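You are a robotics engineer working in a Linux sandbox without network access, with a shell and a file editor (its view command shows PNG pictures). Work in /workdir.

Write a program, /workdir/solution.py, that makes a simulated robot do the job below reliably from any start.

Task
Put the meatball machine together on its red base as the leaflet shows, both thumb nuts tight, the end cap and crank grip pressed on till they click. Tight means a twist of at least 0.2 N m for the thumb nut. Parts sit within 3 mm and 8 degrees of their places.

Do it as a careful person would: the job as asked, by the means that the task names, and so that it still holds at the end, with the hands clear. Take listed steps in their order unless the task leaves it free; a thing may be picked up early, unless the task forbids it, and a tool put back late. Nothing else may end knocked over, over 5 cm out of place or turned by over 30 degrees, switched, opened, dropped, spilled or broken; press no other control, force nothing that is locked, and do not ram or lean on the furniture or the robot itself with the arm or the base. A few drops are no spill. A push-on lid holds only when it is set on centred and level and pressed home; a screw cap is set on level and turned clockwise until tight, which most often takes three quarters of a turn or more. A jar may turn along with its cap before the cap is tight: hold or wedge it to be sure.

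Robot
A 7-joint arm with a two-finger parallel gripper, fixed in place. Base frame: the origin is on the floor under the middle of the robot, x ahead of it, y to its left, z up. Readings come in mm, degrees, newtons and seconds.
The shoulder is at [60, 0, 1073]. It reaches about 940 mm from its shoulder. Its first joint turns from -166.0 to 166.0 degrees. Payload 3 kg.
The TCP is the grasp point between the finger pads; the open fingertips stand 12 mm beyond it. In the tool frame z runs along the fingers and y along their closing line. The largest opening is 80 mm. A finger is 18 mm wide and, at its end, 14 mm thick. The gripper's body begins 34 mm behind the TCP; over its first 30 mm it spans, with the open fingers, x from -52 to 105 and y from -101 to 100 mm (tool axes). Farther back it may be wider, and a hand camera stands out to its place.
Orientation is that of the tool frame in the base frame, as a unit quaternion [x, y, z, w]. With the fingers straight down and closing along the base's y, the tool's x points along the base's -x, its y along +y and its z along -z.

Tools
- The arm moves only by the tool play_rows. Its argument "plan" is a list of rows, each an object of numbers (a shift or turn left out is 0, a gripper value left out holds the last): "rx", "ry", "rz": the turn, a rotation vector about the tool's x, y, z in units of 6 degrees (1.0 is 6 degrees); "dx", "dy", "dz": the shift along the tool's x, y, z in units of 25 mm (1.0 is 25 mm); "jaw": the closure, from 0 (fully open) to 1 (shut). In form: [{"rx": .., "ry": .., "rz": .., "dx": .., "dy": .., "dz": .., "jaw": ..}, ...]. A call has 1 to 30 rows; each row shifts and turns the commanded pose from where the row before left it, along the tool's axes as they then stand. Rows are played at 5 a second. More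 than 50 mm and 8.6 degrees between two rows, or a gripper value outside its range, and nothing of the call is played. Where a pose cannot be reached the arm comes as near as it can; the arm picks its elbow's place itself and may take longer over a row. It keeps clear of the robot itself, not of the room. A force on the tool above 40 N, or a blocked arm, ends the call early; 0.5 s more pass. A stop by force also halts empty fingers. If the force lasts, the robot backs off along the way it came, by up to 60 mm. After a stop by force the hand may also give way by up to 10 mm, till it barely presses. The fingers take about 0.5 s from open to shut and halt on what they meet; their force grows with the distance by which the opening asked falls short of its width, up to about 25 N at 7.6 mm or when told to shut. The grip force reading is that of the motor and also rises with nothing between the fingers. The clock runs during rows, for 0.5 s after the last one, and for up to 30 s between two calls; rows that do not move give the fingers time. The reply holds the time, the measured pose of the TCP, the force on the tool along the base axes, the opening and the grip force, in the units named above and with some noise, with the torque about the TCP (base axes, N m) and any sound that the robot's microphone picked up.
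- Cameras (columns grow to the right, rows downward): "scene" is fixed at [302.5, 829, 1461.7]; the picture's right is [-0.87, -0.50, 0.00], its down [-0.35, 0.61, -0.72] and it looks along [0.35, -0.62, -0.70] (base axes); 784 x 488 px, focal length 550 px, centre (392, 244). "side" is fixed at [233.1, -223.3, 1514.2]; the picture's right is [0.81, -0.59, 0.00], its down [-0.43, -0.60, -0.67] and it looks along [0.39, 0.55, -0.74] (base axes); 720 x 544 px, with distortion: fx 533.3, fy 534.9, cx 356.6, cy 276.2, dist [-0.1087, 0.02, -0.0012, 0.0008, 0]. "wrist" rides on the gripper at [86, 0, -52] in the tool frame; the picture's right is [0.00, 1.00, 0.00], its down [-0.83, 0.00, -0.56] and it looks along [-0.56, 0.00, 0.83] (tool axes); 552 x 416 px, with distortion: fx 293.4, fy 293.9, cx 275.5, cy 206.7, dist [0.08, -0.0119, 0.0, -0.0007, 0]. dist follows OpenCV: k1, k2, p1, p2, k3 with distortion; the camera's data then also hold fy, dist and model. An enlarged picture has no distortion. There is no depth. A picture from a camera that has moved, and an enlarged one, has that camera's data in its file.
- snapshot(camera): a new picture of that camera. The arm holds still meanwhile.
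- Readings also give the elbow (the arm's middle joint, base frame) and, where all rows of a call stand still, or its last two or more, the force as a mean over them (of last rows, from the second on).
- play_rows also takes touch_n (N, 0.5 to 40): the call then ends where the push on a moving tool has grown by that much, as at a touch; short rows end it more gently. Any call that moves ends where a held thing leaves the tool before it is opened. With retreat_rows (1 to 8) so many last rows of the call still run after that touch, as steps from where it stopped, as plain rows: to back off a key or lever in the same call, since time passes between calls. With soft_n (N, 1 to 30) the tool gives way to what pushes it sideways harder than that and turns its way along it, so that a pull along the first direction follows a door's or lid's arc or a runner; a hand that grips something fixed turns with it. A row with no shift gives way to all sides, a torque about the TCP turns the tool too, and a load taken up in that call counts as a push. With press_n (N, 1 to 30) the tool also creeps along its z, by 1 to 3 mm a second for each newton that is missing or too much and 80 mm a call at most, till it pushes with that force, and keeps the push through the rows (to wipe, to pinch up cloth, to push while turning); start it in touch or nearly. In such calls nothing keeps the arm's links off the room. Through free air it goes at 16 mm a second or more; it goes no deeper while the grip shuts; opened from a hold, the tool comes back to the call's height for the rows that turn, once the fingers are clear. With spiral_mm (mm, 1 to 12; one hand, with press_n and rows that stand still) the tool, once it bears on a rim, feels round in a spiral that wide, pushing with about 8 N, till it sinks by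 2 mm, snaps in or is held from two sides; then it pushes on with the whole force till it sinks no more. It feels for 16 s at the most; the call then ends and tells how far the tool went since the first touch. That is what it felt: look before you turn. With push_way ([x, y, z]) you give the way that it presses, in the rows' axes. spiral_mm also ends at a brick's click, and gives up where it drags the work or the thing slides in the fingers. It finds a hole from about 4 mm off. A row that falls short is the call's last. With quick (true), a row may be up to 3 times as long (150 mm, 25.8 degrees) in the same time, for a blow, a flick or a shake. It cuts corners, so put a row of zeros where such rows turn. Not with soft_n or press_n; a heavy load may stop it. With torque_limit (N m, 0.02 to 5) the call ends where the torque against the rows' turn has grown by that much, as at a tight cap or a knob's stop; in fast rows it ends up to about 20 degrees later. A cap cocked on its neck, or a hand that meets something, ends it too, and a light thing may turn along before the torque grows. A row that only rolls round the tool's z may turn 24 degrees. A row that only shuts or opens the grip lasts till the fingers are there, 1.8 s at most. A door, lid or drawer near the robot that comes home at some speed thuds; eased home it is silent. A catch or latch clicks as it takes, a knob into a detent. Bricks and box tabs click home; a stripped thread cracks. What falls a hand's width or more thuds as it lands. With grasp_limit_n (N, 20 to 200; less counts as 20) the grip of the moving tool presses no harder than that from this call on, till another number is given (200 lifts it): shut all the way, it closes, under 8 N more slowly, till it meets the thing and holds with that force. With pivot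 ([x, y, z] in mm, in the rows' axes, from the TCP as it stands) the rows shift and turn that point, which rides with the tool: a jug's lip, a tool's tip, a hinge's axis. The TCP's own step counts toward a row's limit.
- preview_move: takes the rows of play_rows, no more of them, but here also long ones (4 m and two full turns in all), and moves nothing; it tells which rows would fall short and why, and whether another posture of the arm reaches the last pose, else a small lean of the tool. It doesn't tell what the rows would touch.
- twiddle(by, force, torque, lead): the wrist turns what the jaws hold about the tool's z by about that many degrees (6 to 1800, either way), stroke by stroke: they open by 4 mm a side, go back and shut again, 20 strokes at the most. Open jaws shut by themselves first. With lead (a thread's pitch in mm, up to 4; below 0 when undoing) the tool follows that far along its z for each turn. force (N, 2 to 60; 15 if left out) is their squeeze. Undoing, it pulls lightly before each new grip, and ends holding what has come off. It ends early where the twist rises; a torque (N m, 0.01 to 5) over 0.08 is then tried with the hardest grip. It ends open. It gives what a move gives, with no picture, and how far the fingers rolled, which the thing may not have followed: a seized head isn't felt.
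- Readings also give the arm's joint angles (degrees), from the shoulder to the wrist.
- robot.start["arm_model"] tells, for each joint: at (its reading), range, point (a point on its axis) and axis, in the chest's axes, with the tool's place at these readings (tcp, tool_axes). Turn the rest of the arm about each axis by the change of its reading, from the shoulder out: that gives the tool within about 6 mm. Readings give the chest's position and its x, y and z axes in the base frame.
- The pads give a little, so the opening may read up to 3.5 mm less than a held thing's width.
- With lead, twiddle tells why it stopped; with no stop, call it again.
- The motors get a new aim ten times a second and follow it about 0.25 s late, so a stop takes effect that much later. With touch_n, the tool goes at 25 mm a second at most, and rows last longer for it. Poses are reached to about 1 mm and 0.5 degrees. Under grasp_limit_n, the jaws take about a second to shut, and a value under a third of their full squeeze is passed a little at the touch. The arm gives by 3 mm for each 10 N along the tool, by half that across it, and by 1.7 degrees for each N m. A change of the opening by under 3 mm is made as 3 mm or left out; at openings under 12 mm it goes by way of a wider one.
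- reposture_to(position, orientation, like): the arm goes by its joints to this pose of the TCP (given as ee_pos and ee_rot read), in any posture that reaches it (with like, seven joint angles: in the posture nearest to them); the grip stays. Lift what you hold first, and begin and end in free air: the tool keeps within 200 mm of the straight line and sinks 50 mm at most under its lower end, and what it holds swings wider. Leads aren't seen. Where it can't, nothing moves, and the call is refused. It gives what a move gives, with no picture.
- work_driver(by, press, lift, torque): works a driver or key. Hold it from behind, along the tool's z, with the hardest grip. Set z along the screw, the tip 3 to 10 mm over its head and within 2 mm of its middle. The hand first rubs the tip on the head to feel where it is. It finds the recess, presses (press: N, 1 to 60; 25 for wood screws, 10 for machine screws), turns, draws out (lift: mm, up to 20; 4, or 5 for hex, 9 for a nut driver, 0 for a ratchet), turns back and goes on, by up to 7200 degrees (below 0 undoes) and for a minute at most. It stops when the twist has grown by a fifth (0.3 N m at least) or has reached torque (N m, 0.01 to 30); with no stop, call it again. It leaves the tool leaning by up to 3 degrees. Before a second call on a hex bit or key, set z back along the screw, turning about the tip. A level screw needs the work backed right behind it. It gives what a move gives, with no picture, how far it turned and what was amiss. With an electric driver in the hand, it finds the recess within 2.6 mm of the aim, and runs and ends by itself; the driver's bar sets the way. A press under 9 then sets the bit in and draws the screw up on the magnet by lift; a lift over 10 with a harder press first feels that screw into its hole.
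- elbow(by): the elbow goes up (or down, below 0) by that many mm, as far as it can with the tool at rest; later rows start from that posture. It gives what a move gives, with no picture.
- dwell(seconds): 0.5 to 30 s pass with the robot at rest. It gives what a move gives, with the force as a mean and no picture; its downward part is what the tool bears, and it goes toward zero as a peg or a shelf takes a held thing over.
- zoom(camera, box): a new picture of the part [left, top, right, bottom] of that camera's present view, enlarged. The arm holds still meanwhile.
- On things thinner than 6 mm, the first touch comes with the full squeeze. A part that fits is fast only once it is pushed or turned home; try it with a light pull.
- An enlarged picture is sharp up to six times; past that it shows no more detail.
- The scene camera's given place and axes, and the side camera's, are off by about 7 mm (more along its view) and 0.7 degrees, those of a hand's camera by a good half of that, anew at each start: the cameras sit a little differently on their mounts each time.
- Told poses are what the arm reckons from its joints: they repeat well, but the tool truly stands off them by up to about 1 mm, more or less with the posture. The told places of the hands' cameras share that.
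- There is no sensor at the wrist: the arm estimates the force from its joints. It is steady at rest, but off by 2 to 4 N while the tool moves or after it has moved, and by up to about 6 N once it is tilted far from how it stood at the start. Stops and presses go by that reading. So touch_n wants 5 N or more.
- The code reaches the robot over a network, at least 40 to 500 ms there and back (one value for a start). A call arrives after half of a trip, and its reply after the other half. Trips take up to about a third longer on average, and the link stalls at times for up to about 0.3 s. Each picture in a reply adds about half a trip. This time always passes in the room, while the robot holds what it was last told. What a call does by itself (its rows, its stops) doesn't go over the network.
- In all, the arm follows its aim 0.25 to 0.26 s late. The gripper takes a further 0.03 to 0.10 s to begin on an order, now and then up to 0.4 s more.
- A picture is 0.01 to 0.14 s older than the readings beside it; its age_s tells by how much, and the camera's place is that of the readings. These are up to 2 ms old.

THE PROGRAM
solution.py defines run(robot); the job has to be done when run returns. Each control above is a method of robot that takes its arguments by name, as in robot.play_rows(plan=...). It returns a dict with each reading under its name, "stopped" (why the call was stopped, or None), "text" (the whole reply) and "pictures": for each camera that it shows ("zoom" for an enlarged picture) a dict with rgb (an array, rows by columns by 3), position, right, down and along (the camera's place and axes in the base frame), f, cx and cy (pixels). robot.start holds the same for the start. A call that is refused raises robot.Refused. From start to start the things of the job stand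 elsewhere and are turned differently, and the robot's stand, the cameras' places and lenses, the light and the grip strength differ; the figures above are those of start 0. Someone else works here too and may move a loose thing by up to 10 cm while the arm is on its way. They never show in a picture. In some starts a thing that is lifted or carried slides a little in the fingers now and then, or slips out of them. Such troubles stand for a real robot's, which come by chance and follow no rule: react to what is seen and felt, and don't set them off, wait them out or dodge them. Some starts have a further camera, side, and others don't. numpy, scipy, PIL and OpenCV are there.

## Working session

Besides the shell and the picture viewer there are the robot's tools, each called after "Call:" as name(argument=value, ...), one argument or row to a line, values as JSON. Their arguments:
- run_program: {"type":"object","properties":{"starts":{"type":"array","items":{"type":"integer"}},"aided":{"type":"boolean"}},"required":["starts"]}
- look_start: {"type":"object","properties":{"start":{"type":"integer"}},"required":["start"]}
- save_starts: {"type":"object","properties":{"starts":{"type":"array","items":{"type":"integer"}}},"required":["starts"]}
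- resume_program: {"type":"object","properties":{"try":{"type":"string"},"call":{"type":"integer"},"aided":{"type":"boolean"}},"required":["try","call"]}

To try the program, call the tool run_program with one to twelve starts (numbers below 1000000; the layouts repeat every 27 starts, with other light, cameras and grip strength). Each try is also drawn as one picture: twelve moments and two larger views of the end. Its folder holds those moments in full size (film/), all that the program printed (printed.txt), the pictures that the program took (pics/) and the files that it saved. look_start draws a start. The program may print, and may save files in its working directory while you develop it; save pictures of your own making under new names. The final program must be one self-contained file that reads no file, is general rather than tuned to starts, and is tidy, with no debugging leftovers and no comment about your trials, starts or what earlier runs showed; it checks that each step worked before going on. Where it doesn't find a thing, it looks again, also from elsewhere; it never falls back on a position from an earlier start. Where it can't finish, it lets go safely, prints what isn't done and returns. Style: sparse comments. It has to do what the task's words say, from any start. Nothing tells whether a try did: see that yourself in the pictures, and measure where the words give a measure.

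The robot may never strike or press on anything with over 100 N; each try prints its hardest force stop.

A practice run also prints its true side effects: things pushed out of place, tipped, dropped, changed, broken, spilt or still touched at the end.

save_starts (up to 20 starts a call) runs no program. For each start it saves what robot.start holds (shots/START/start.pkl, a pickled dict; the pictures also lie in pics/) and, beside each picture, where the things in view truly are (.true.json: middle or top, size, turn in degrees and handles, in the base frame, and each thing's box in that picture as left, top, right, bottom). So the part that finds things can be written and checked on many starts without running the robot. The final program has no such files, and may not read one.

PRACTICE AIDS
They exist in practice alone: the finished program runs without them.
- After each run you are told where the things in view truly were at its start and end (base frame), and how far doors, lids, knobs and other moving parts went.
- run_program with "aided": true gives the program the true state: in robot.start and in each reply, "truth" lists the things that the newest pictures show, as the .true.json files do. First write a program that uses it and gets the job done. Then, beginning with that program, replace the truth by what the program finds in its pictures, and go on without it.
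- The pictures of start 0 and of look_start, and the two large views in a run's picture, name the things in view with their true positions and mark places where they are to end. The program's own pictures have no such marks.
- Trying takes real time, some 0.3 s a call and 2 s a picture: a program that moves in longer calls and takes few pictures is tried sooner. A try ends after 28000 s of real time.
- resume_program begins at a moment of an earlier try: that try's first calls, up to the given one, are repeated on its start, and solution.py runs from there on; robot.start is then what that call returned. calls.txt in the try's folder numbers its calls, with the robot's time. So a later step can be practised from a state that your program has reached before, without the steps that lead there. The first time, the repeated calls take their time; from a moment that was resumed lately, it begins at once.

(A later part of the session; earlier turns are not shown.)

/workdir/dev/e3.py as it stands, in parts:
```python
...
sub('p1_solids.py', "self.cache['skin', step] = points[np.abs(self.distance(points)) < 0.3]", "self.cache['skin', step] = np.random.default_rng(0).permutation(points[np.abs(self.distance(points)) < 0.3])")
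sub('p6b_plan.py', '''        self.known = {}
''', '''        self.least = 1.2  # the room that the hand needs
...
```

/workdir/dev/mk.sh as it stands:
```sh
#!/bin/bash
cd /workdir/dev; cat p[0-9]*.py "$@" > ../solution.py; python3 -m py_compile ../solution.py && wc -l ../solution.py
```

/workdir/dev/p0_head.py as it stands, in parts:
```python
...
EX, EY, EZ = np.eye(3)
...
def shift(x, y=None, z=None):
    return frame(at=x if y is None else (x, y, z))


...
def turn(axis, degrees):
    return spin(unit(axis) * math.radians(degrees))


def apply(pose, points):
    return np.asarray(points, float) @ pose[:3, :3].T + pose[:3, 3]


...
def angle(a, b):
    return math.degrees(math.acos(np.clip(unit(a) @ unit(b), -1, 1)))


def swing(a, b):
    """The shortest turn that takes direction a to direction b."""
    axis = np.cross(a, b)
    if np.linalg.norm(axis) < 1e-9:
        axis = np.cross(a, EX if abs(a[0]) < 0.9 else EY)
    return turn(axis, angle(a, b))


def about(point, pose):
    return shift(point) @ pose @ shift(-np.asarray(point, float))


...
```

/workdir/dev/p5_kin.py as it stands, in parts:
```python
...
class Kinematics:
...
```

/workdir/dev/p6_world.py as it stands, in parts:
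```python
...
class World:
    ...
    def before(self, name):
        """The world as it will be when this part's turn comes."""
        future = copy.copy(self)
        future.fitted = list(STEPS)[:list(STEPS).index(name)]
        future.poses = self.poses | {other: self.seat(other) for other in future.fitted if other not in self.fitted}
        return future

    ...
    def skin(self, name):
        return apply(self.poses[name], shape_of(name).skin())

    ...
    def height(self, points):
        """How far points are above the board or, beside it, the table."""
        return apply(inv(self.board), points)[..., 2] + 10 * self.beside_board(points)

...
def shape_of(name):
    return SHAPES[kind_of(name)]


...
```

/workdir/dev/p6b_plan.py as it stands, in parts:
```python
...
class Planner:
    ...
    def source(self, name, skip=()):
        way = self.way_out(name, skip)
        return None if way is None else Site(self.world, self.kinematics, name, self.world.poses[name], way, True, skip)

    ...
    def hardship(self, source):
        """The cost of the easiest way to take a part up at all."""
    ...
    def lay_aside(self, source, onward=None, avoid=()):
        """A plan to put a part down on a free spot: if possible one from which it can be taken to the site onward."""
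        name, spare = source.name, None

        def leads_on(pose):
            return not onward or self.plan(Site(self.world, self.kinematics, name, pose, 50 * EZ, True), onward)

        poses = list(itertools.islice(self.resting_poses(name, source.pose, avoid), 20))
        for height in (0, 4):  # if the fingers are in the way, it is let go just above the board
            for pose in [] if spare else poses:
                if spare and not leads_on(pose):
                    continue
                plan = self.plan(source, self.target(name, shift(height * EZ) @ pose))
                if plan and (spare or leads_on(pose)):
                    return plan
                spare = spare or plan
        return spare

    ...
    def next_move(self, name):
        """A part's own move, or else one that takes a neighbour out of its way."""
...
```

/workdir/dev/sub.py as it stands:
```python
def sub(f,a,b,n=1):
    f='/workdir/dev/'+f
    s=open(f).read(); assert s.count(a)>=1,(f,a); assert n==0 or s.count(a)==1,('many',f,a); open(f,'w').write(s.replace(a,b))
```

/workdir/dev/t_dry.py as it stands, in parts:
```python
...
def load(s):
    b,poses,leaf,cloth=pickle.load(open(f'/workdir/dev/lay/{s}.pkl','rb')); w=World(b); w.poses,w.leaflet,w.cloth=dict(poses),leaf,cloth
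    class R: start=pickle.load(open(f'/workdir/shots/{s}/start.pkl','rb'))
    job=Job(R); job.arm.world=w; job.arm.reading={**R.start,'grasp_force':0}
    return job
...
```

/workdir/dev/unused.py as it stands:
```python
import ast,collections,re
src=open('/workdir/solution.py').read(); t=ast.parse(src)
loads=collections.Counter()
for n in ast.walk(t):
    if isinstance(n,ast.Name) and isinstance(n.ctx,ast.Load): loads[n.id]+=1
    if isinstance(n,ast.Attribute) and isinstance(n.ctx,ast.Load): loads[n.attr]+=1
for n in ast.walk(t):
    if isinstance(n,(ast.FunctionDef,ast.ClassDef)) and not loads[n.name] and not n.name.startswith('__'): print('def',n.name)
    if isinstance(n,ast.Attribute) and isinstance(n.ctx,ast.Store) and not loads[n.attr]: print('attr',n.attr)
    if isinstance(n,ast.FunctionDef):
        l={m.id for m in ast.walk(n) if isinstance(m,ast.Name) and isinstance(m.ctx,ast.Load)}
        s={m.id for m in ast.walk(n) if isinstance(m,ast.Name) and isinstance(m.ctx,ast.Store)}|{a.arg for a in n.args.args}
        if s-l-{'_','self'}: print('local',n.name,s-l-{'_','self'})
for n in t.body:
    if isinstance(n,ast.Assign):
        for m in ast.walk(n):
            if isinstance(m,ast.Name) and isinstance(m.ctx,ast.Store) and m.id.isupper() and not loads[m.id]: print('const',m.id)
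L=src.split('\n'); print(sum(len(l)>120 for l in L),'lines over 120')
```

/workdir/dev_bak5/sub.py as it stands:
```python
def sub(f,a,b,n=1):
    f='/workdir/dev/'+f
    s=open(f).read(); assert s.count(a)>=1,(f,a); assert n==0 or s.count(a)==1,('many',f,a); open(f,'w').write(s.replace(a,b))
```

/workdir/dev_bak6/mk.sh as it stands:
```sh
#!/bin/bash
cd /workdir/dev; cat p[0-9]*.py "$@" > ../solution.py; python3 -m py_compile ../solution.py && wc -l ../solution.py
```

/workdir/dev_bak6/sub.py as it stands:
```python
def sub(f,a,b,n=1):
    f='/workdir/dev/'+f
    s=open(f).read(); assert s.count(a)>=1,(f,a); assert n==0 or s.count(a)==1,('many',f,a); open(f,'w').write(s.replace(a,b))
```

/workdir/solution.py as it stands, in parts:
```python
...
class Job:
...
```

Call:
run_program(
  starts=[134,128,140,145,150],
)

```text
start 134: the program ran to its end; ended at 1378 s after 833 calls; force stops 0; side effects: none; picture: runs/061_start134/film.png
truly, at the start (base frame, mm): catch cup middle [226.0, 594.0, 767.0], turned -45.0 degrees; carrier plate middle [359.0, 515.0, 766.0], turned -45.0 degrees; nozzle middle [179.0, 760.0, 766.0], turned 105.0 degrees; die plate middle [124.0, 592.0, 754.0], turned -44.0 degrees; barrel middle [297.0, 665.0, 776.0], turned -45.0 degrees; feed spindle middle [278.0, 630.0, 765.0], turned -146.0 degrees; hopper middle [350.0, 746.0, 765.0], turned -45.0 degrees; bridge bar middle [313.0, 468.0, 766.0], turned -45.0 degrees; bearing bush middle [509.0, 648.0, 762.0], turned 43.0 degrees; crank middle [679.0, 463.0, 767.0], turned -27.0 degrees; thumb nut middle [624.0, 551.0, 757.0], turned 119.0 degrees; thumb nut middle [588.0, 429.0, 757.0], turned 65.0 degrees; end cap middle [476.0, 226.0, 748.0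], turned -179.0 degrees; crank grip middle [583.0, 584.0, 761.0], turned -13.0 degrees; machine base middle [435.0, 590.0, 844.0], turned -45.0 degrees; blue work board middle [410.0, 566.0, 760.0], turned -45.0 degrees
truly, at the end (base frame, mm): catch cup middle [450.0, 572.0, 783.0], turned -129.0 degrees; carrier plate middle [451.0, 572.0, 826.0], turned -44.0 degrees; nozzle middle [452.0, 572.0, 830.0], turned -150.0 degrees; die plate middle [451.0, 572.0, 844.0], turned 135.0 degrees; barrel middle [452.0, 571.0, 865.0], turned 102.0 degrees; feed spindle middle [450.0, 572.0, 904.0], turned -45.0 degrees; hopper middle [452.0, 571.0, 898.0], turned 114.0 degrees; bridge bar middle [451.0, 571.0, 922.0], turned 136.0 degrees; bearing bush middle [450.0, 572.0, 931.0], turned 48.0 degrees; crank middle [472.0, 549.0, 959.0], turned -45.0 degrees; thumb nut middle [498.0, 526.0, 933.0], turned 27.0 degrees; thumb nut middle [403.0, 618.0, 933.0], turned 71.0 degrees; end cap middle [476.0, 226.0, 748.0], turned -179.0 degrees; crank grip middle [584.0, 582.0, 761.0], turned -13.0 degrees
catch cup: no way was found to take the crank grip
catch cup: no way was found to take the crank grip
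die plate: the die plate slipped out of the fingers
hopper: the hopper slipped out of the fingers
thumb nut 2: the thumb nut slipped out of the fingers
end cap: no way was found to take the end cap
end cap: no way was found to take the end cap
end cap: no way was found to take the end cap
end cap: no way was found to take the end cap
end cap: no way was found to take the end cap
Stopped: the end cap couldn't be fitted.
Not fitted: end cap, crank grip.

start 128: the program ran to its end; ended at 1241 s after 743 calls; force stops 0; side effects: none; picture: runs/061_start128/film.png
truly, at the start (base frame, mm): catch cup middle [112.0, 687.0, 767.0], turned 41.0 degrees; carrier plate middle [288.0, 444.0, 766.0], turned -45.0 degrees; nozzle middle [99.0, 580.0, 768.0], turned -45.0 degrees; die plate middle [-23.0, 618.0, 756.0], turned 80.0 degrees; barrel middle [146.0, 512.0, 776.0], turned 125.0 degrees; feed spindle middle [147.0, 456.0, 758.0], turned 115.0 degrees; hopper middle [247.0, 749.0, 765.0], turned -23.0 degrees; bridge bar middle [242.0, 397.0, 766.0], turned -45.0 degrees; bearing bush middle [584.0, 331.0, 762.0], turned 64.0 degrees; crank middle [420.0, 245.0, 767.0], turned -141.0 degrees; thumb nut middle [506.0, 253.0, 757.0], turned -4.0 degrees; thumb nut middle [401.0, 339.0, 757.0], turned 47.0 degrees; end cap middle [453.0, 182.0, 758.0], turned -103.0 degrees; crank grip middle [434.0, 602.0, 761.0], turned 33.0 degrees; machine base middle [364.0, 520.0, 844.0], turned -45.0 degrees; blue work board middle [339.0, 495.0, 760.0], turned -45.0 degrees
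truly, at the end (base frame, mm): catch cup middle [359.0, 526.0, 783.0], turned -46.0 degrees; carrier plate middle [358.0, 526.0, 826.0], turned -43.0 degrees; nozzle middle [359.0, 526.0, 830.0], turned 139.0 degrees; die plate middle [360.0, 526.0, 844.0], turned 135.0 degrees; barrel middle [360.0, 526.0, 865.0], turned 113.0 degrees; feed spindle middle [359.0, 527.0, 904.0], turned -42.0 degrees; hopper middle [361.0, 526.0, 898.0], turned -41.0 degrees; bridge bar middle [359.0, 525.0, 922.0], turned -43.0 degrees; bearing bush middle [359.0, 526.0, 931.0], turned 77.0 degrees; crank middle [382.0, 505.0, 959.0], turned -42.0 degrees; thumb nut middle [310.0, 571.0, 933.0], turned -59.0 degrees; thumb nut middle [406.0, 480.0, 933.0], turned 85.0 degrees; end cap middle [358.0, 526.0, 963.0], turned -71.0 degrees; crank grip middle [407.0, 483.0, 971.0], turned -19.0 degrees; machine base middle [358.0, 525.0, 844.0], turned -43.0 degrees; blue work board middle [341.0, 494.0, 760.0], turned -45.0 degrees
The machine is put together.

start 140: the program ran to its end; ended at 428 s after 264 calls; force stops 0; side effects: none; picture: runs/061_start140/film.png
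truly, at the start (base frame, mm): catch cup middle [358.0, 389.0, 762.0], turned 106.0 degrees; carrier plate middle [468.0, 260.0, 766.0], turned -90.0 degrees; nozzle middle [430.0, 490.0, 768.0], turned -90.0 degrees; die plate middle [650.0, 438.0, 759.0], turned 82.0 degrees; barrel middle [354.0, 509.0, 766.0], turned -37.0 degrees; feed spindle middle [563.0, 420.0, 765.0], turned 143.0 degrees; hopper middle [538.0, 586.0, 765.0], turned -174.0 degrees; bridge bar middle [402.0, 260.0, 766.0], turned -90.0 degrees; bearing bush middle [691.0, 82.0, 762.0], turned -157.0 degrees; crank middle [390.0, 109.0, 767.0], turned 141.0 degrees; thumb nut middle [552.0, 78.0, 757.0], turned 101.0 degrees; thumb nut middle [638.0, 17.0, 757.0], turned 123.0 degrees; end cap middle [430.0, -40.0, 758.0], turned -90.0 degrees; crank grip middle [564.0, 16.0, 761.0], turned 66.0 degrees
truly, at the end (base frame, mm): catch cup middle [575.0, 261.0, 783.0], turned 176.0 degrees; carrier plate middle [576.0, 260.0, 826.0], turned -90.0 degrees; nozzle middle [577.0, 261.0, 830.0], turned 123.0 degrees; die plate middle [679.0, 323.0, 762.0], turned 98.0 degrees; barrel middle [354.0, 509.0, 766.0], turned -37.0 degrees; feed spindle middle [563.0, 420.0, 765.0], turned 143.0 degrees; hopper middle [538.0, 586.0, 765.0], turned -174.0 degrees; bridge bar middle [402.0, 260.0, 766.0], turned -90.0 degrees; bearing bush middle [691.0, 82.0, 762.0], turned -157.0 degrees; crank middle [390.0, 109.0, 767.0], turned 141.0 degrees; thumb nut middle [552.0, 78.0, 757.0], turned 101.0 degrees; thumb nut middle [638.0, 17.0, 757.0], turned 123.0 degrees; end cap middle [430.0, -40.0, 758.0], turned -90.0 degrees; crank grip middle [564.0, 16.0, 761.0], turned 66.0 degrees; machine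 leaflet middle [872.0, 266.0, 873.0], turned -98.0 degrees; machine base middle [575.0, 260.0, 844.0], turned -90.0 degrees
die plate: the die plate slipped out of the fingers
die plate: no way was found to take the die plate
die plate: no way was found to take the die plate
die plate: no way was found to take the die plate
die plate: no way was found to take the die plate
die plate: no way was found to take the die plate
Stopped: the die plate couldn't be fitted.
Not fitted: die plate, barrel, feed spindle, hopper, bridge bar, bearing bush, thumb nut 1, thumb nut 2, crank, end cap, crank grip.

start 145: the program ran to its end; ended at 1106 s after 656 calls; force stops 0; side effects: none; picture: runs/061_start145/film.png
truly, at the start (base frame, mm): catch cup middle [230.0, 590.0, 767.0], turned -26.0 degrees; carrier plate middle [324.0, 479.0, 766.0], turned -45.0 degrees; nozzle middle [134.0, 615.0, 768.0], turned -45.0 degrees; die plate middle [49.0, 634.0, 759.0], turned -69.0 degrees; barrel middle [255.0, 803.0, 776.0], turned 152.0 degrees; feed spindle middle [203.0, 776.0, 765.0], turned -54.0 degrees; hopper middle [315.0, 711.0, 765.0], turned -45.0 degrees; bridge bar middle [277.0, 433.0, 766.0], turned -45.0 degrees; bearing bush middle [634.0, 479.0, 762.0], turned 19.0 degrees; crank middle [413.0, 362.0, 767.0], turned 165.0 degrees; thumb nut middle [470.0, 218.0, 757.0], turned 157.0 degrees; thumb nut middle [585.0, 516.0, 757.0], turned 81.0 degrees; end cap middle [509.0, 240.0, 758.0], turned -45.0 degrees; crank grip middle [456.0, 284.0, 761.0], turned 20.0 degrees; machine base middle [400.0, 555.0, 844.0], turned -45.0 degrees; blue work board middle [375.0, 530.0, 760.0], turned -45.0 degrees
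truly, at the end (base frame, mm): catch cup middle [396.0, 557.0, 783.0], turned -40.0 degrees; carrier plate middle [396.0, 556.0, 826.0], turned -43.0 degrees; nozzle middle [397.0, 556.0, 830.0], turned -163.0 degrees; die plate middle [397.0, 556.0, 844.0], turned -43.0 degrees; barrel middle [398.0, 556.0, 865.0], turned -102.0 degrees; feed spindle middle [397.0, 556.0, 904.0], turned -44.0 degrees; hopper middle [398.0, 555.0, 898.0], turned -86.0 degrees; bridge bar middle [396.0, 556.0, 922.0], turned -43.0 degrees; bearing bush middle [397.0, 556.0, 931.0], turned 137.0 degrees; crank middle [420.0, 534.0, 959.0], turned -43.0 degrees; thumb nut middle [348.0, 602.0, 933.0], turned -84.0 degrees; thumb nut middle [444.0, 511.0, 933.0], turned -98.0 degrees; end cap middle [397.0, 556.0, 963.0], turned -44.0 degrees; crank grip middle [444.0, 511.0, 971.0], turned -51.0 degrees; machine base middle [396.0, 556.0, 844.0], turned -43.0 degrees; blue work board middle [375.0, 530.0, 760.0], turned -45.0 degrees
The machine is put together.

start 150: the program ran to its end; ended at 1212 s after 725 calls; force stops 0; side effects: none; picture: runs/061_start150/film.png
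truly, at the start (base frame, mm): catch cup middle [146.0, 562.0, 767.0], turned -166.0 degrees; carrier plate middle [324.0, 479.0, 766.0], turned -45.0 degrees; nozzle middle [221.0, 757.0, 766.0], turned 37.0 degrees; die plate middle [162.0, 682.0, 759.0], turned 105.0 degrees; barrel middle [419.0, 690.0, 776.0], turned -125.0 degrees; feed spindle middle [139.0, 855.0, 755.0], turned -32.0 degrees; hopper middle [315.0, 711.0, 765.0], turned -45.0 degrees; bridge bar middle [277.0, 433.0, 766.0], turned -45.0 degrees; bearing bush middle [495.0, 296.0, 762.0], turned -100.0 degrees; crank middle [566.0, 436.0, 767.0], turned 52.0 degrees; thumb nut middle [501.0, 368.0, 757.0], turned 6.0 degrees; thumb nut middle [561.0, 536.0, 757.0], turned -142.0 degrees; end cap middle [538.0, 275.0, 758.0], turned -92.0 degrees; crank grip middle [497.0, 449.0, 761.0], turned -29.0 degrees
truly, at the end (base frame, mm): catch cup middle [399.0, 555.0, 783.0], turned -8.0 degrees; carrier plate middle [399.0, 556.0, 826.0], turned -44.0 degrees; nozzle middle [399.0, 556.0, 830.0], turned 6.0 degrees; die plate middle [399.0, 555.0, 844.0], turned -130.0 degrees; barrel middle [400.0, 555.0, 865.0], turned -154.0 degrees; feed spindle middle [400.0, 555.0, 904.0], turned -45.0 degrees; hopper middle [400.0, 556.0, 898.0], turned -41.0 degrees; bridge bar middle [400.0, 555.0, 922.0], turned -44.0 degrees; bearing bush middle [400.0, 556.0, 931.0], turned 16.0 degrees; crank middle [423.0, 533.0, 959.0], turned -45.0 degrees; thumb nut middle [352.0, 602.0, 933.0], turned 0.0 degrees; thumb nut middle [446.0, 509.0, 933.0], turned -83.0 degrees; end cap middle [400.0, 555.0, 963.0], turned -19.0 degrees; crank grip middle [446.0, 510.0, 971.0], turned -65.0 degrees; machine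 base middle [399.0, 555.0, 844.0], turned -44.0 degrees; blue work board middle [375.0, 530.0, 760.0], turned -45.0 degrees
catch cup: the catch cup slipped out of the fingers
feed spindle: the feed spindle slipped out of the fingers
The machine is put together.
```

```bash
cd /workdir/dev; cmp ../solution.py final_v6.txt && echo same; cat t_dry.py; ls /workdir/runs/061_start140/film /workdir/runs/061_start134/film; ls /workdir/runs/061_start140/pics | tail -3; sed -n 95,125p p2_parts.py
```

```text
same
"""dry run: python3 t_dry.py LAYOUT[:SEED] ..."""
from lib import *
import traceback
OUT=[]
def say(*a): OUT.append(' '.join(map(str,a)))
def short(n): return n.replace('thumb ','').replace(' ','')[-6:]
def put(self,q,width=None):
    T=self.kinematics.forward(q); self.reading={**self.reading,'joint angles':q,'ee_pos':T[:3,3],'ee_rot':Rotation.from_matrix(T[:3,:3]).as_quat()}; self.aim=self.pose
Arm.repose=lambda self,q,splits=3: put(self,q)
def line(self,*goals,**k):
    for g in goals:
        a=self.aim; n=1+int(gap(a,g)[0]/40)
        for i in range(n):
            q=self.kinematics.solve(blend(a,g,(i+1)/n),self.q,margin=0.5)
            if q is None: say('<unreach %.0f>'%gap(self.aim,g)[0]); return
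            put(self,q)
Arm.line=line
def jaws(self,o): self.reading={**self.reading,'width':o}
Arm.jaws=jaws; Arm.picture=lambda *a:None; Arm.call=lambda *a,**k:None; Arm.settle=lambda *a:None; Arm.play=lambda *a,**k:None
def search(self,names): self.world.doubts=[]
Scout.search=search; Scout.resting=lambda *a:True; Scout.confirm_machine=lambda *a:None; Scout.inspect=lambda *a:0
Job.check_hold=lambda *a:None
def drop(w,name,at,rng,spread,tumble):
    kind=kind_of(name); old=w.poses.pop(name,None)
    for _ in range(300):
        if tumble:
            tilt=rng.choice(STANCES.get(kind,(0,))+((180,) if kind in ('bearing bush','thumb nut','end cap','hopper','nozzle') and rng.random()<.3 else ()))
            R=turn(EZ,rng.uniform(0,360))@turn(EY,tilt)
        else: R=frame(old[:3,:3])
        T=R@shift(-shape_of(name).middle); a=rng.uniform(0,7); p=at+rng.uniform(*spread)*np.array([np.cos(a),np.sin(a),0]); T=shift(p[0],p[1],900)@T
        sk=apply(T,shape_of(name).skin()); T=shift(0,0,-w.height(sk).min())@T; sk=apply(T,shape_of(name).skin()); l=apply(inv(w.board),sk)
        if l[:,1].min()>-235 and l[:,1].max()<165 and shape_of(name).nearest(apply(inv(T),w.cloud()),3)>(0 if tumble else 2.9) and not w.under_cloth(sk):
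            w.poses[name]=T
            if not w.on_base(name): say('{%s to %s t%.0f}'%(short(name),l.mean(0)[:2].round(),angle(T[:3,2],EZ))); return
            del w.poses[name]
    w.poses[name]=old
_take=Job.take
def take(self,p):
    w=self.world; g=p.grip.pose
    if RNG and RNG.random()<0.12:
        self.arm.jaws(p.pick.opening); self.arm.travel(p.pick.posture,-p.pick.tool[:3,2])
        slip=RNG.random()<.6
        drop(w,p.name,apply(w.poses[p.name],shape_of(p.name).middle),RNG,(0,50) if slip else (50,100),slip); return False
    say(f'{"" if p.final else "ASIDE-"}{short(p.name)} {p.cost:.1f}'+('*%.0f'%np.linalg.norm(p.lift) if np.linalg.norm(p.lift[:2])>1 else '')+(f'w{p.grip.width}' if p.grip.cost>4 else ''))
    self.w=p.grip.width-1.5
    Arm.jaws=lambda a,o: jaws(a,o or self.w)
    return _take(self,p)
Job.take=take
def put_in(self,goal):
    name=self.arm.held[0]; goal,opening=self.bring(goal,True); self.arm.creep(shift(STEPS[name].proud*EZ)@goal@inv(self.arm.held[1])); self.let_go(opening)
    self.world.poses[name]=goal
    if not STEPS[name].proud: self.world.fitted.append(name)
Job.put_in=put_in
Job.square_up=lambda self: self.come_over('feed spindle',116,10,24)
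def tighten(self,n): self.come_over(n,15.5,25,34)
Job.tighten=tighten; Job.press_home=lambda self,n: self.come_over(n,shape_of(n).hi[2]+15,0,0)
_drag=Job.shove_machine
def drag(self,d):
    Arm.jaws=lambda a,o: jaws(a,o or 17); _drag(self,d); T=inv(self.world.board)@self.world.base; say('DRAG',T[:2,3].round(),round(heading(T)))
Job.shove_machine=drag
def load(s):
    b,poses,leaf,cloth=pickle.load(open(f'/workdir/dev/lay/{s}.pkl','rb')); w=World(b); w.poses,w.leaflet,w.cloth=dict(poses),leaf,cloth
    class R: start=pickle.load(open(f'/workdir/shots/{s}/start.pkl','rb'))
    job=Job(R); job.arm.world=w; job.arm.reading={**R.start,'grasp_force':0}
    return job
if __name__=='__main__':
  _print=print
  print=lambda *a:say('[',*a,']')
  for arg in sys.argv[1:]:
    s,_,seed=arg.partition(':'); RNG=np.random.default_rng([int(s),int(seed)]) if seed else None
    job=load(s); OUT.clear(); t=time.time(); ok='ok'
    try: job.assemble()
    except Trouble as e:
        ok='FAIL'; say('STOP',e); w=job.world; pickle.dump((w.base,w.poses,w.fitted,job.arm.held,job.arm.q),open(f'/tmp/fail_{s}_{seed}.pkl','wb'))
    _print(arg,ok,'%.0fs'%(time.time()-t),' '.join(k for k,_ in itertools.groupby(OUT)),flush=True)
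/workdir/runs/061_start134/film:
00_0s.png
01_31s.png
02_100s.png
03_131s.png
04_224s.png
05_332s.png
06_417s.png
07_580s.png
08_722s.png
09_903s.png
10_1254s.png
11_1378s.png

/workdir/runs/061_start140/film:
00_0s.png
01_18s.png
02_42s.png
03_66s.png
04_114s.png
05_136s.png
06_160s.png
07_194s.png
08_231s.png
09_277s.png
10_364s.png
11_428s.png
290_zoom.png
291_zoom.json
291_zoom.png


def endwise(length, radius):
    return Strip(length, (0, 0), (-radius, radius), 4, shift(0, 0, length / 2) @ turn(EX, 90), (0,))


STRIPS = {
    'catch cup': [Strip(55.5, (0, 0), (18, 34)), Strip(4, (0, 0), (20, 34), 3, shift(0, 26.3, 0)), endwise(34, 24)],
    'carrier plate': [Strip(8.5, (0, 0), (0, 8), 0, shift(0, 22.75, 0), range(-40, 41, 10)),
                      Strip(54, (-60, 60), (0, 8), 0, tilts=range(-40, 41, 10))],
    'nozzle': [Strip(56, (0, 0), (16, 32)), Strip(5.4, (0, 0), (21, 32), 3, shift(0, 25.3, 0))],
    'die plate': [Strip(16, (0, 0), (5, 18)), Strip(47.8, (0, 0), (0, 4))],
    'barrel': [Strip(47.8, (0, 0), (10, 51)), Strip(5.6, (0, 0), (36, 51), 3, shift(0, 21.1, 0)), endwise(52, 23)],
    'feed spindle': [Strip(12, (0, 0), (56, 99)), Strip(6, (0, 0), (111, 119), 3), Strip(39.2, (0, 0), (20, 42), 5),
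                     *(Strip(width, (0, 0), (-3, 3), 7, shift(0, 0, 32) @ turn(EX, skew))
                       for width, skew in ((47, 22), (47, -22), (51, 45), (51, -45)))],
    'hopper': [Strip(4, (0, 0), (24.5, 31), 0, shift(0, 45, 0))],
    'bridge bar': [Strip(28, (-60, 60), (0, 8), tilts=range(-40, 41, 10))],
    'bearing bush': [Strip(24, (0, 0), (7, 24)), endwise(24, 8)],
    'thumb nut': [Strip(24.6, (0, 0), (4, 14)), endwise(14, 8)],
    'crank': [*(Strip(width, x, z, 0, turn(EZ, yaw), range(-60, 61, 10))
                for yaw, sign in ((0, 1), (180, -1))
                for width, x, z in ((15, sorted((20 * sign, 50 * sign)), (0, 8)), (21.6, (-7, 8), (0, 10)))),
              *(Strip(7.8, (0, 0), (16, 33), 4, shift(PIN, 0, 0) @ turn(EZ, yaw), range(-100, 101, 20))
                for yaw in range(0, 360, 45))],
    'end cap': [Strip(18, (0, 0), (0, 13)), endwise(16, 6)],
    'crank grip': [Strip(20, (0, 0), (2, 26)), Strip(22.4, (0, 0), (29, 39)), endwise(42, 6)],
}
BALANCE = {'feed spindle': (0, 0, 48), 'crank': (28, 0, 6)}

# The leaflet's steps: each part's seat on the base, the heights at which it begins to fit onto other parts,
```

View /workdir/runs/061_start140/film.png

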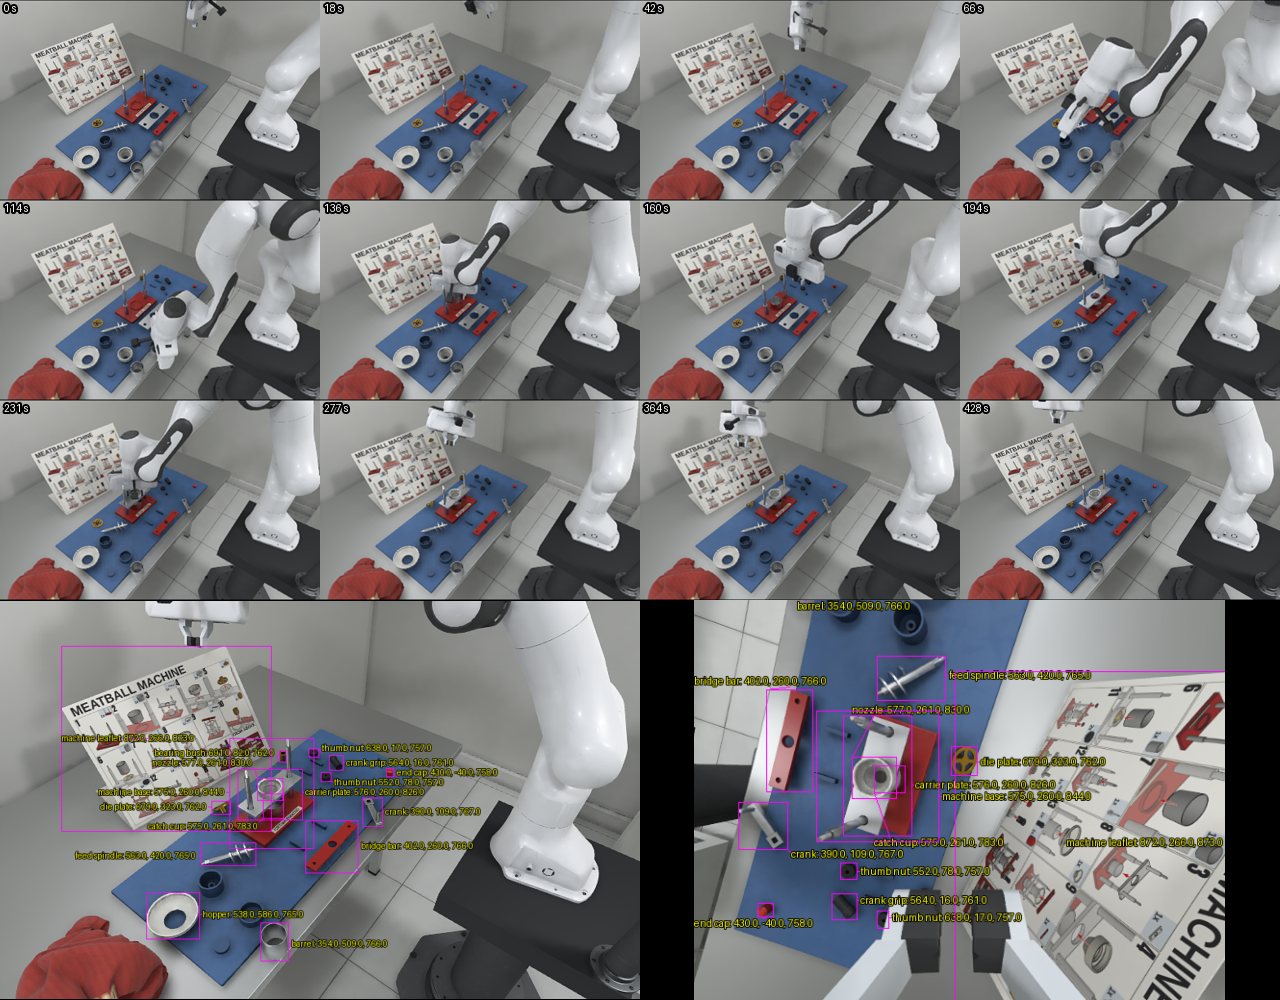

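View /workdir/runs/061_start134/film.png

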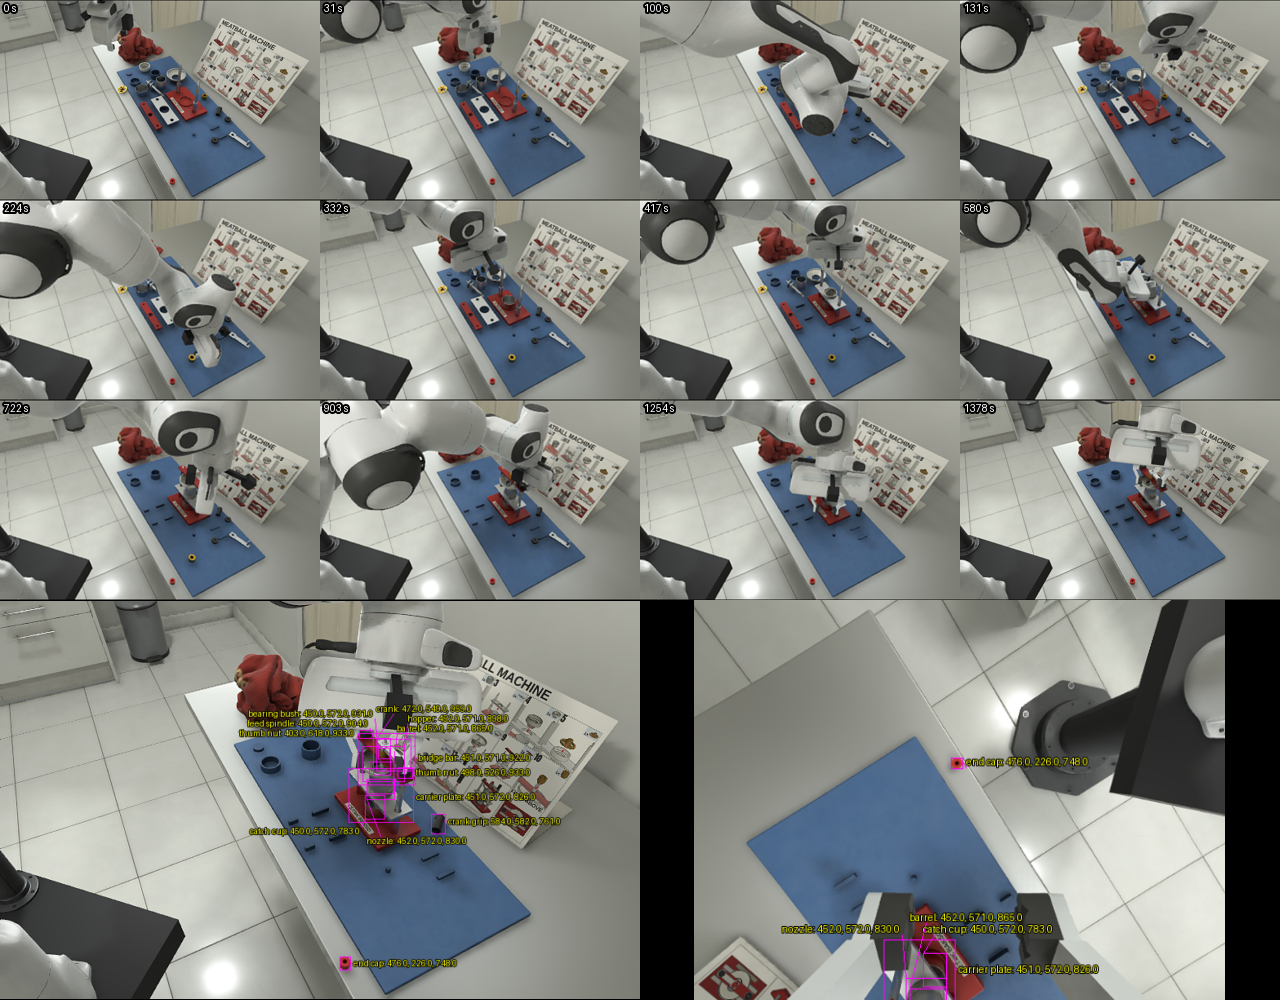

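Call:
save_starts(
  starts=[134,140],
)

```text
shots/134: start.pkl, pics/000_scene.true.json, pics/000_wrist.true.json, pics/000_side.true.json
shots/140: start.pkl, pics/000_scene.true.json, pics/000_wrist.true.json, pics/000_side.true.json
```

```bash
cd /workdir/runs/061_start134/pics; timeout 40 python3 - <<'EOF'
import json, glob, numpy as np
fs = sorted(glob.glob('*_zoom.json'))[-64:]
seen = []
for f in fs:
    d = json.load(open(f)); p = np.array(d['position']); a = np.array(d['along'])
    k = tuple(p.round(-1))
    if k not in seen[-1:]:
        seen.append(k); print(f, 'camera', p.round(), 'axis meets the board at', (p + a * (750 - p[2]) / a[2]).round()[:2])
EOF
cd /workdir; cmp solution.py dev/final_v6.txt && cmp solution.py runs/061_start128/solution.py && echo "solution.py is the build that ran"
```

```text
795_zoom.json camera [ 332.  310. 1130.] axis meets the board at [453. 281.]
800_zoom.json camera [ 340.   92. 1130.] axis meets the board at [511. 287.]
805_zoom.json camera [ 559.   85. 1131.] axis meets the board at [469. 291.]
807_zoom.json camera [ 558.   85. 1131.] axis meets the board at [469. 291.]
810_zoom.json camera [ 494.  248. 1130.] axis meets the board at [463. 278.]
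817_zoom.json camera [ 332.  311. 1130.] axis meets the board at [453. 281.]
822_zoom.json camera [ 340.   92. 1131.] axis meets the board at [511. 287.]
827_zoom.json camera [ 559.   85. 1131.] axis meets the board at [468. 290.]
832_zoom.json camera [ 495.  247. 1130.] axis meets the board at [463. 277.]
839_zoom.json camera [ 331.  310. 1129.] axis meets the board at [455. 281.]
844_zoom.json camera [ 340.   93. 1131.] axis meets the board at [510. 287.]
849_zoom.json camera [ 560.   85. 1131.] axis meets the board at [468. 292.]
854_zoom.json camera [ 495.  248. 1130.] axis meets the board at [463. 277.]
861_zoom.json camera [ 332.  311. 1130.] axis meets the board at [454. 281.]
866_zoom.json camera [ 341.   92. 1131.] axis meets the board at [513. 288.]
871_zoom.json camera [ 560.   85. 1131.] axis meets the board at [468. 291.]
876_zoom.json camera [ 495.  249. 1131.] axis meets the board at [464. 277.]
solution.py is the build that ran
```

```bash
cd /workdir/dev; cat > t_134.py <<'EOF'
from lib import *
b,poses,leaf,cloth=pickle.load(open('/workdir/dev/lay/26.pkl','rb'))
S=pickle.load(open('/workdir/shots/134/start.pkl','rb')); K=Kinematics(S)
w=World(b); w.poses,w.leaflet,w.cloth=dict(poses),leaf,cloth
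w.base=b@shift(24,0,0)
w=w.before('end cap'); T=w.poses['end cap']; m=shape_of('end cap').middle
print('cap', apply(T,m), 'tilt %.0f'%angle(T[:3,2],EZ), 'low %.1f'%w.height(w.skin('end cap')).min(), flush=True)
cases={'as is':T,'low 3':shift(0,0,-3)@T,'flipped':T@about(m,turn(EX,180)),'lying':T@about(m,turn(EX,90)),'low 6':shift(0,0,-6)@T}
for k in sys.argv[1:]:
    w.poses['end cap']=cases[k]; P=Planner(w,K); t=time.time()
    src=P.source('end cap'); h=P.hardship(src); p=P.next_move('end cap')
    print(k,'hardship %.1f'%h, p and (round(p.cost,1),p.final), '%.0fs'%(time.time()-t), flush=True)
EOF
export OMP_NUM_THREADS=1 OPENBLAS_NUM_THREADS=1
(timeout 80 python3 t_134.py 'as is' 'low 3' 'low 6' &) ; timeout 80 python3 t_134.py flipped lying; sleep 2
python3 - <<'EOF'
import json, numpy as np
from PIL import Image
ims=[]
import glob
for f in sorted(glob.glob('/workdir/runs/061_start134/pics/*_zoom.json'))[-20:]:
    d=json.load(open(f)); v=np.array([476,226,748])-d['position']; z=v@np.array(d['along'])
    u=d['cx']+d['f']*(v@np.array(d['right']))/z; w=d['cy']+d['f']*(v@np.array(d['down']))/z
    im=Image.open(f[:-4]+'png')
    if 25<u<im.width-25 and 25<w<im.height-25: ims.append(im.crop((int(u-40),int(w-40),int(u+40),int(w+40))).resize((240,240),Image.BICUBIC))
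ims=ims[-5:]; out=Image.new('RGB',(240*max(1,len(ims)),240))
for i,im in enumerate(ims): out.paste(im,(240*i,0))
out.save('/tmp/cap134.png')
EOF
```

```text
cap [476.23 225.33 748.02] tilt 177 low -0.4
cap [476.23 225.33 748.02] tilt 177 low -0.4
flipped hardship 1.8 (np.float64(1.7), True) 1s
lying hardship 5.2 (np.float64(5.3), False) 6s
```

View /tmp/cap134.png

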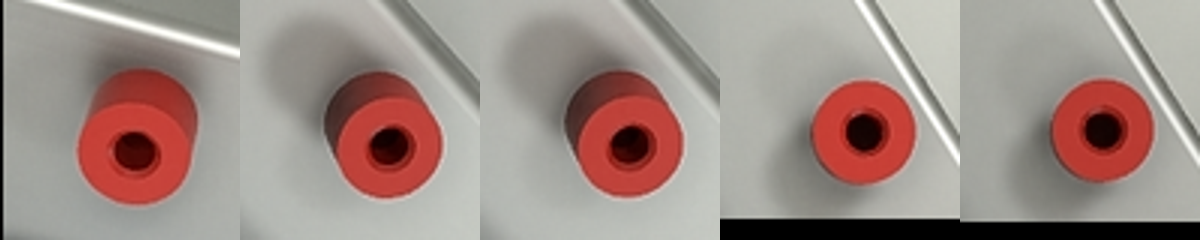

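```bash
cd /workdir/dev; pkill -f t_134.py; python3 - <<'EOF'
s=open('t_134.py').read()
s=s.replace("for k in sys.argv", "cases['exact']=about(apply(T,m),swing(T[:3,2],-EZ))@T; cases['exact low']=shift(0,0,-1.5)@cases['exact']; cases['exact high']=shift(0,0,1)@cases['exact']\nfor k in sys.argv")
open('t_134.py','w').write(s)
EOF
export OMP_NUM_THREADS=1 OPENBLAS_NUM_THREADS=1
timeout 70 python3 t_134.py 'as is' 'low 3' 'exact high' > /tmp/a.txt 2>&1 &
timeout 70 python3 t_134.py 'exact' 'exact low' > /tmp/b.txt 2>&1; wait; cat /tmp/a.txt /tmp/b.txt; sed -n 88,94p p2_parts.py
```

```text
cap [476.23 225.33 748.02] tilt 177 low -0.4
as is hardship 5.0 (np.float64(6.0), False) 9s
low 3 hardship 5.0 None 4s
exact high hardship 4.3 (np.float64(7.4), False) 12s
cap [476.23 225.33 748.02] tilt 177 low -0.4
exact hardship 4.9 None 9s
exact low hardship 4.4 None 6s
}
# Tilts in which a part can be laid aside, where there is another than upright.
STANCES = {'catch cup': (0, 85), 'nozzle': (0, 67), 'barrel': (0, 90), 'feed spindle': (101,), 'bearing bush': (0, 90),
           'thumb nut': (0, 90), 'end cap': (0, 90), 'crank grip': (0, 87)}

# Where the pads can bear on a part: its width there, and the strip's range in x and z, in a frame whose y crosses it.
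Strip = collections.namedtuple('Strip', 'width x z cost at tilts', defaults=(0, np.eye(4), range(-170, 181, 10)))
```

```bash
cd /workdir/dev; python3 - <<'EOF'
from sub import sub
sub('p6b_plan.py', "for height in (0, 4):", "for height in (0, 4, 8):")
s=open('t_134.py').read()
s=s.replace("p and (round(p.cost,1),p.final)", "p and (round(p.cost,1),p.final, 'release %.1f'%w.height(apply(p.goal,shape_of('end cap').skin())).min(), 'then', (lambda n: n and (n.final, round(n.cost,1)))(w.poses.update({'end cap':shift(0,0,-w.height(apply(p.goal,shape_of('end cap').skin())).min())@p.goal}) or P.next_move('end cap')))")
open('t_134.py','w').write(s)
EOF
export OMP_NUM_THREADS=1 OPENBLAS_NUM_THREADS=1
timeout 80 python3 t_134.py 'low 3' 'as is' > /tmp/a.txt 2>&1 &
timeout 80 python3 t_134.py 'exact' 'exact low' > /tmp/b.txt 2>&1; wait; cat /tmp/a.txt /tmp/b.txt
```

```text
cap [476.23 225.33 748.02] tilt 177 low -0.4
low 3 hardship 5.0 (np.float64(6.4), False, 'release 8.0', 'then', (True, np.float64(7.3))) 12s
as is hardship 5.0 (np.float64(6.0), False, 'release 3.9', 'then', (True, np.float64(6.9))) 13s
cap [476.23 225.33 748.02] tilt 177 low -0.4
exact hardship 4.9 (np.float64(5.7), False, 'release 8.0', 'then', (True, np.float64(7.2))) 15s
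exact low hardship 4.4 (np.float64(5.9), False, 'release 8.0', 'then', (True, np.float64(7.2))) 13s
```

```bash
cd /workdir/dev; ./mk.sh; python3 unused.py; diff final_v6.txt ../solution.py; cp ../solution.py final_v7.txt
python3 - <<'EOF'
from sub import sub
sub('t_dry.py', "Job.put_in=put_in\n", "Job.put_in=put_in; Job.straighten=lambda self: None\n")
EOF
export OMP_NUM_THREADS=1 OPENBLAS_NUM_THREADS=1
timeout 200 python3 t_dry.py 26 > /tmp/a.txt 2>&1 &
timeout 200 python3 t_dry.py 23 > /tmp/b.txt 2>&1; wait; cut -c1-700 /tmp/a.txt /tmp/b.txt
cd /workdir; python3 -c "import solution; print(callable(solution.run))"; grep -c "open(\|pickle\|Dev\." solution.py
```

```text
2484 ../solution.py
0 lines over 120
1393c1393
<         for height in (0, 4):  # if the fingers are in the way, it is let go just above the board
---
>         for height in (0, 4, 8):  # if the fingers are in the way, it is let go just above the board
23 ok 170s ASIDE-pindle 8.4w39.2 DRAG [-24.  -0.] 0 DRAG [-24. -19.] 0 ASIDE-ngbush 5.4 tchcup 0.7 rplate 2.2 nozzle 2.3 eplate 4.5 barrel 0.6 pindle 6.6 hopper 4.5 dgebar 2.6 ngbush 6.3 ASIDE-nut1 2.0 nut1 1.6 nut2 1.6 crank 3.2 endcap 1.5 nkgrip 5.3
True
0
```

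```bash
cd /workdir/dev; export OMP_NUM_THREADS=1 OPENBLAS_NUM_THREADS=1; timeout 330 python3 t_dry.py 26 | cut -c1-700; cmp final_v7.txt ../solution.py && echo final
```

```text
26 ok 230s ASIDE-nkgrip 7.4 DRAG [28. -0.] 0 ASIDE-ngbush 5.0 tchcup 0.7 rplate 2.4 nozzle 1.5 eplate 4.2 barrel 0.8 pindle 10.2 hopper 4.4 dgebar 2.5 ngbush 1.2 ASIDE-nut1 2.3 nut1 1.6 nut2 1.4 crank 5.0 ASIDE-endcap 6.1 endcap 6.6 nkgrip 5.4
final
```

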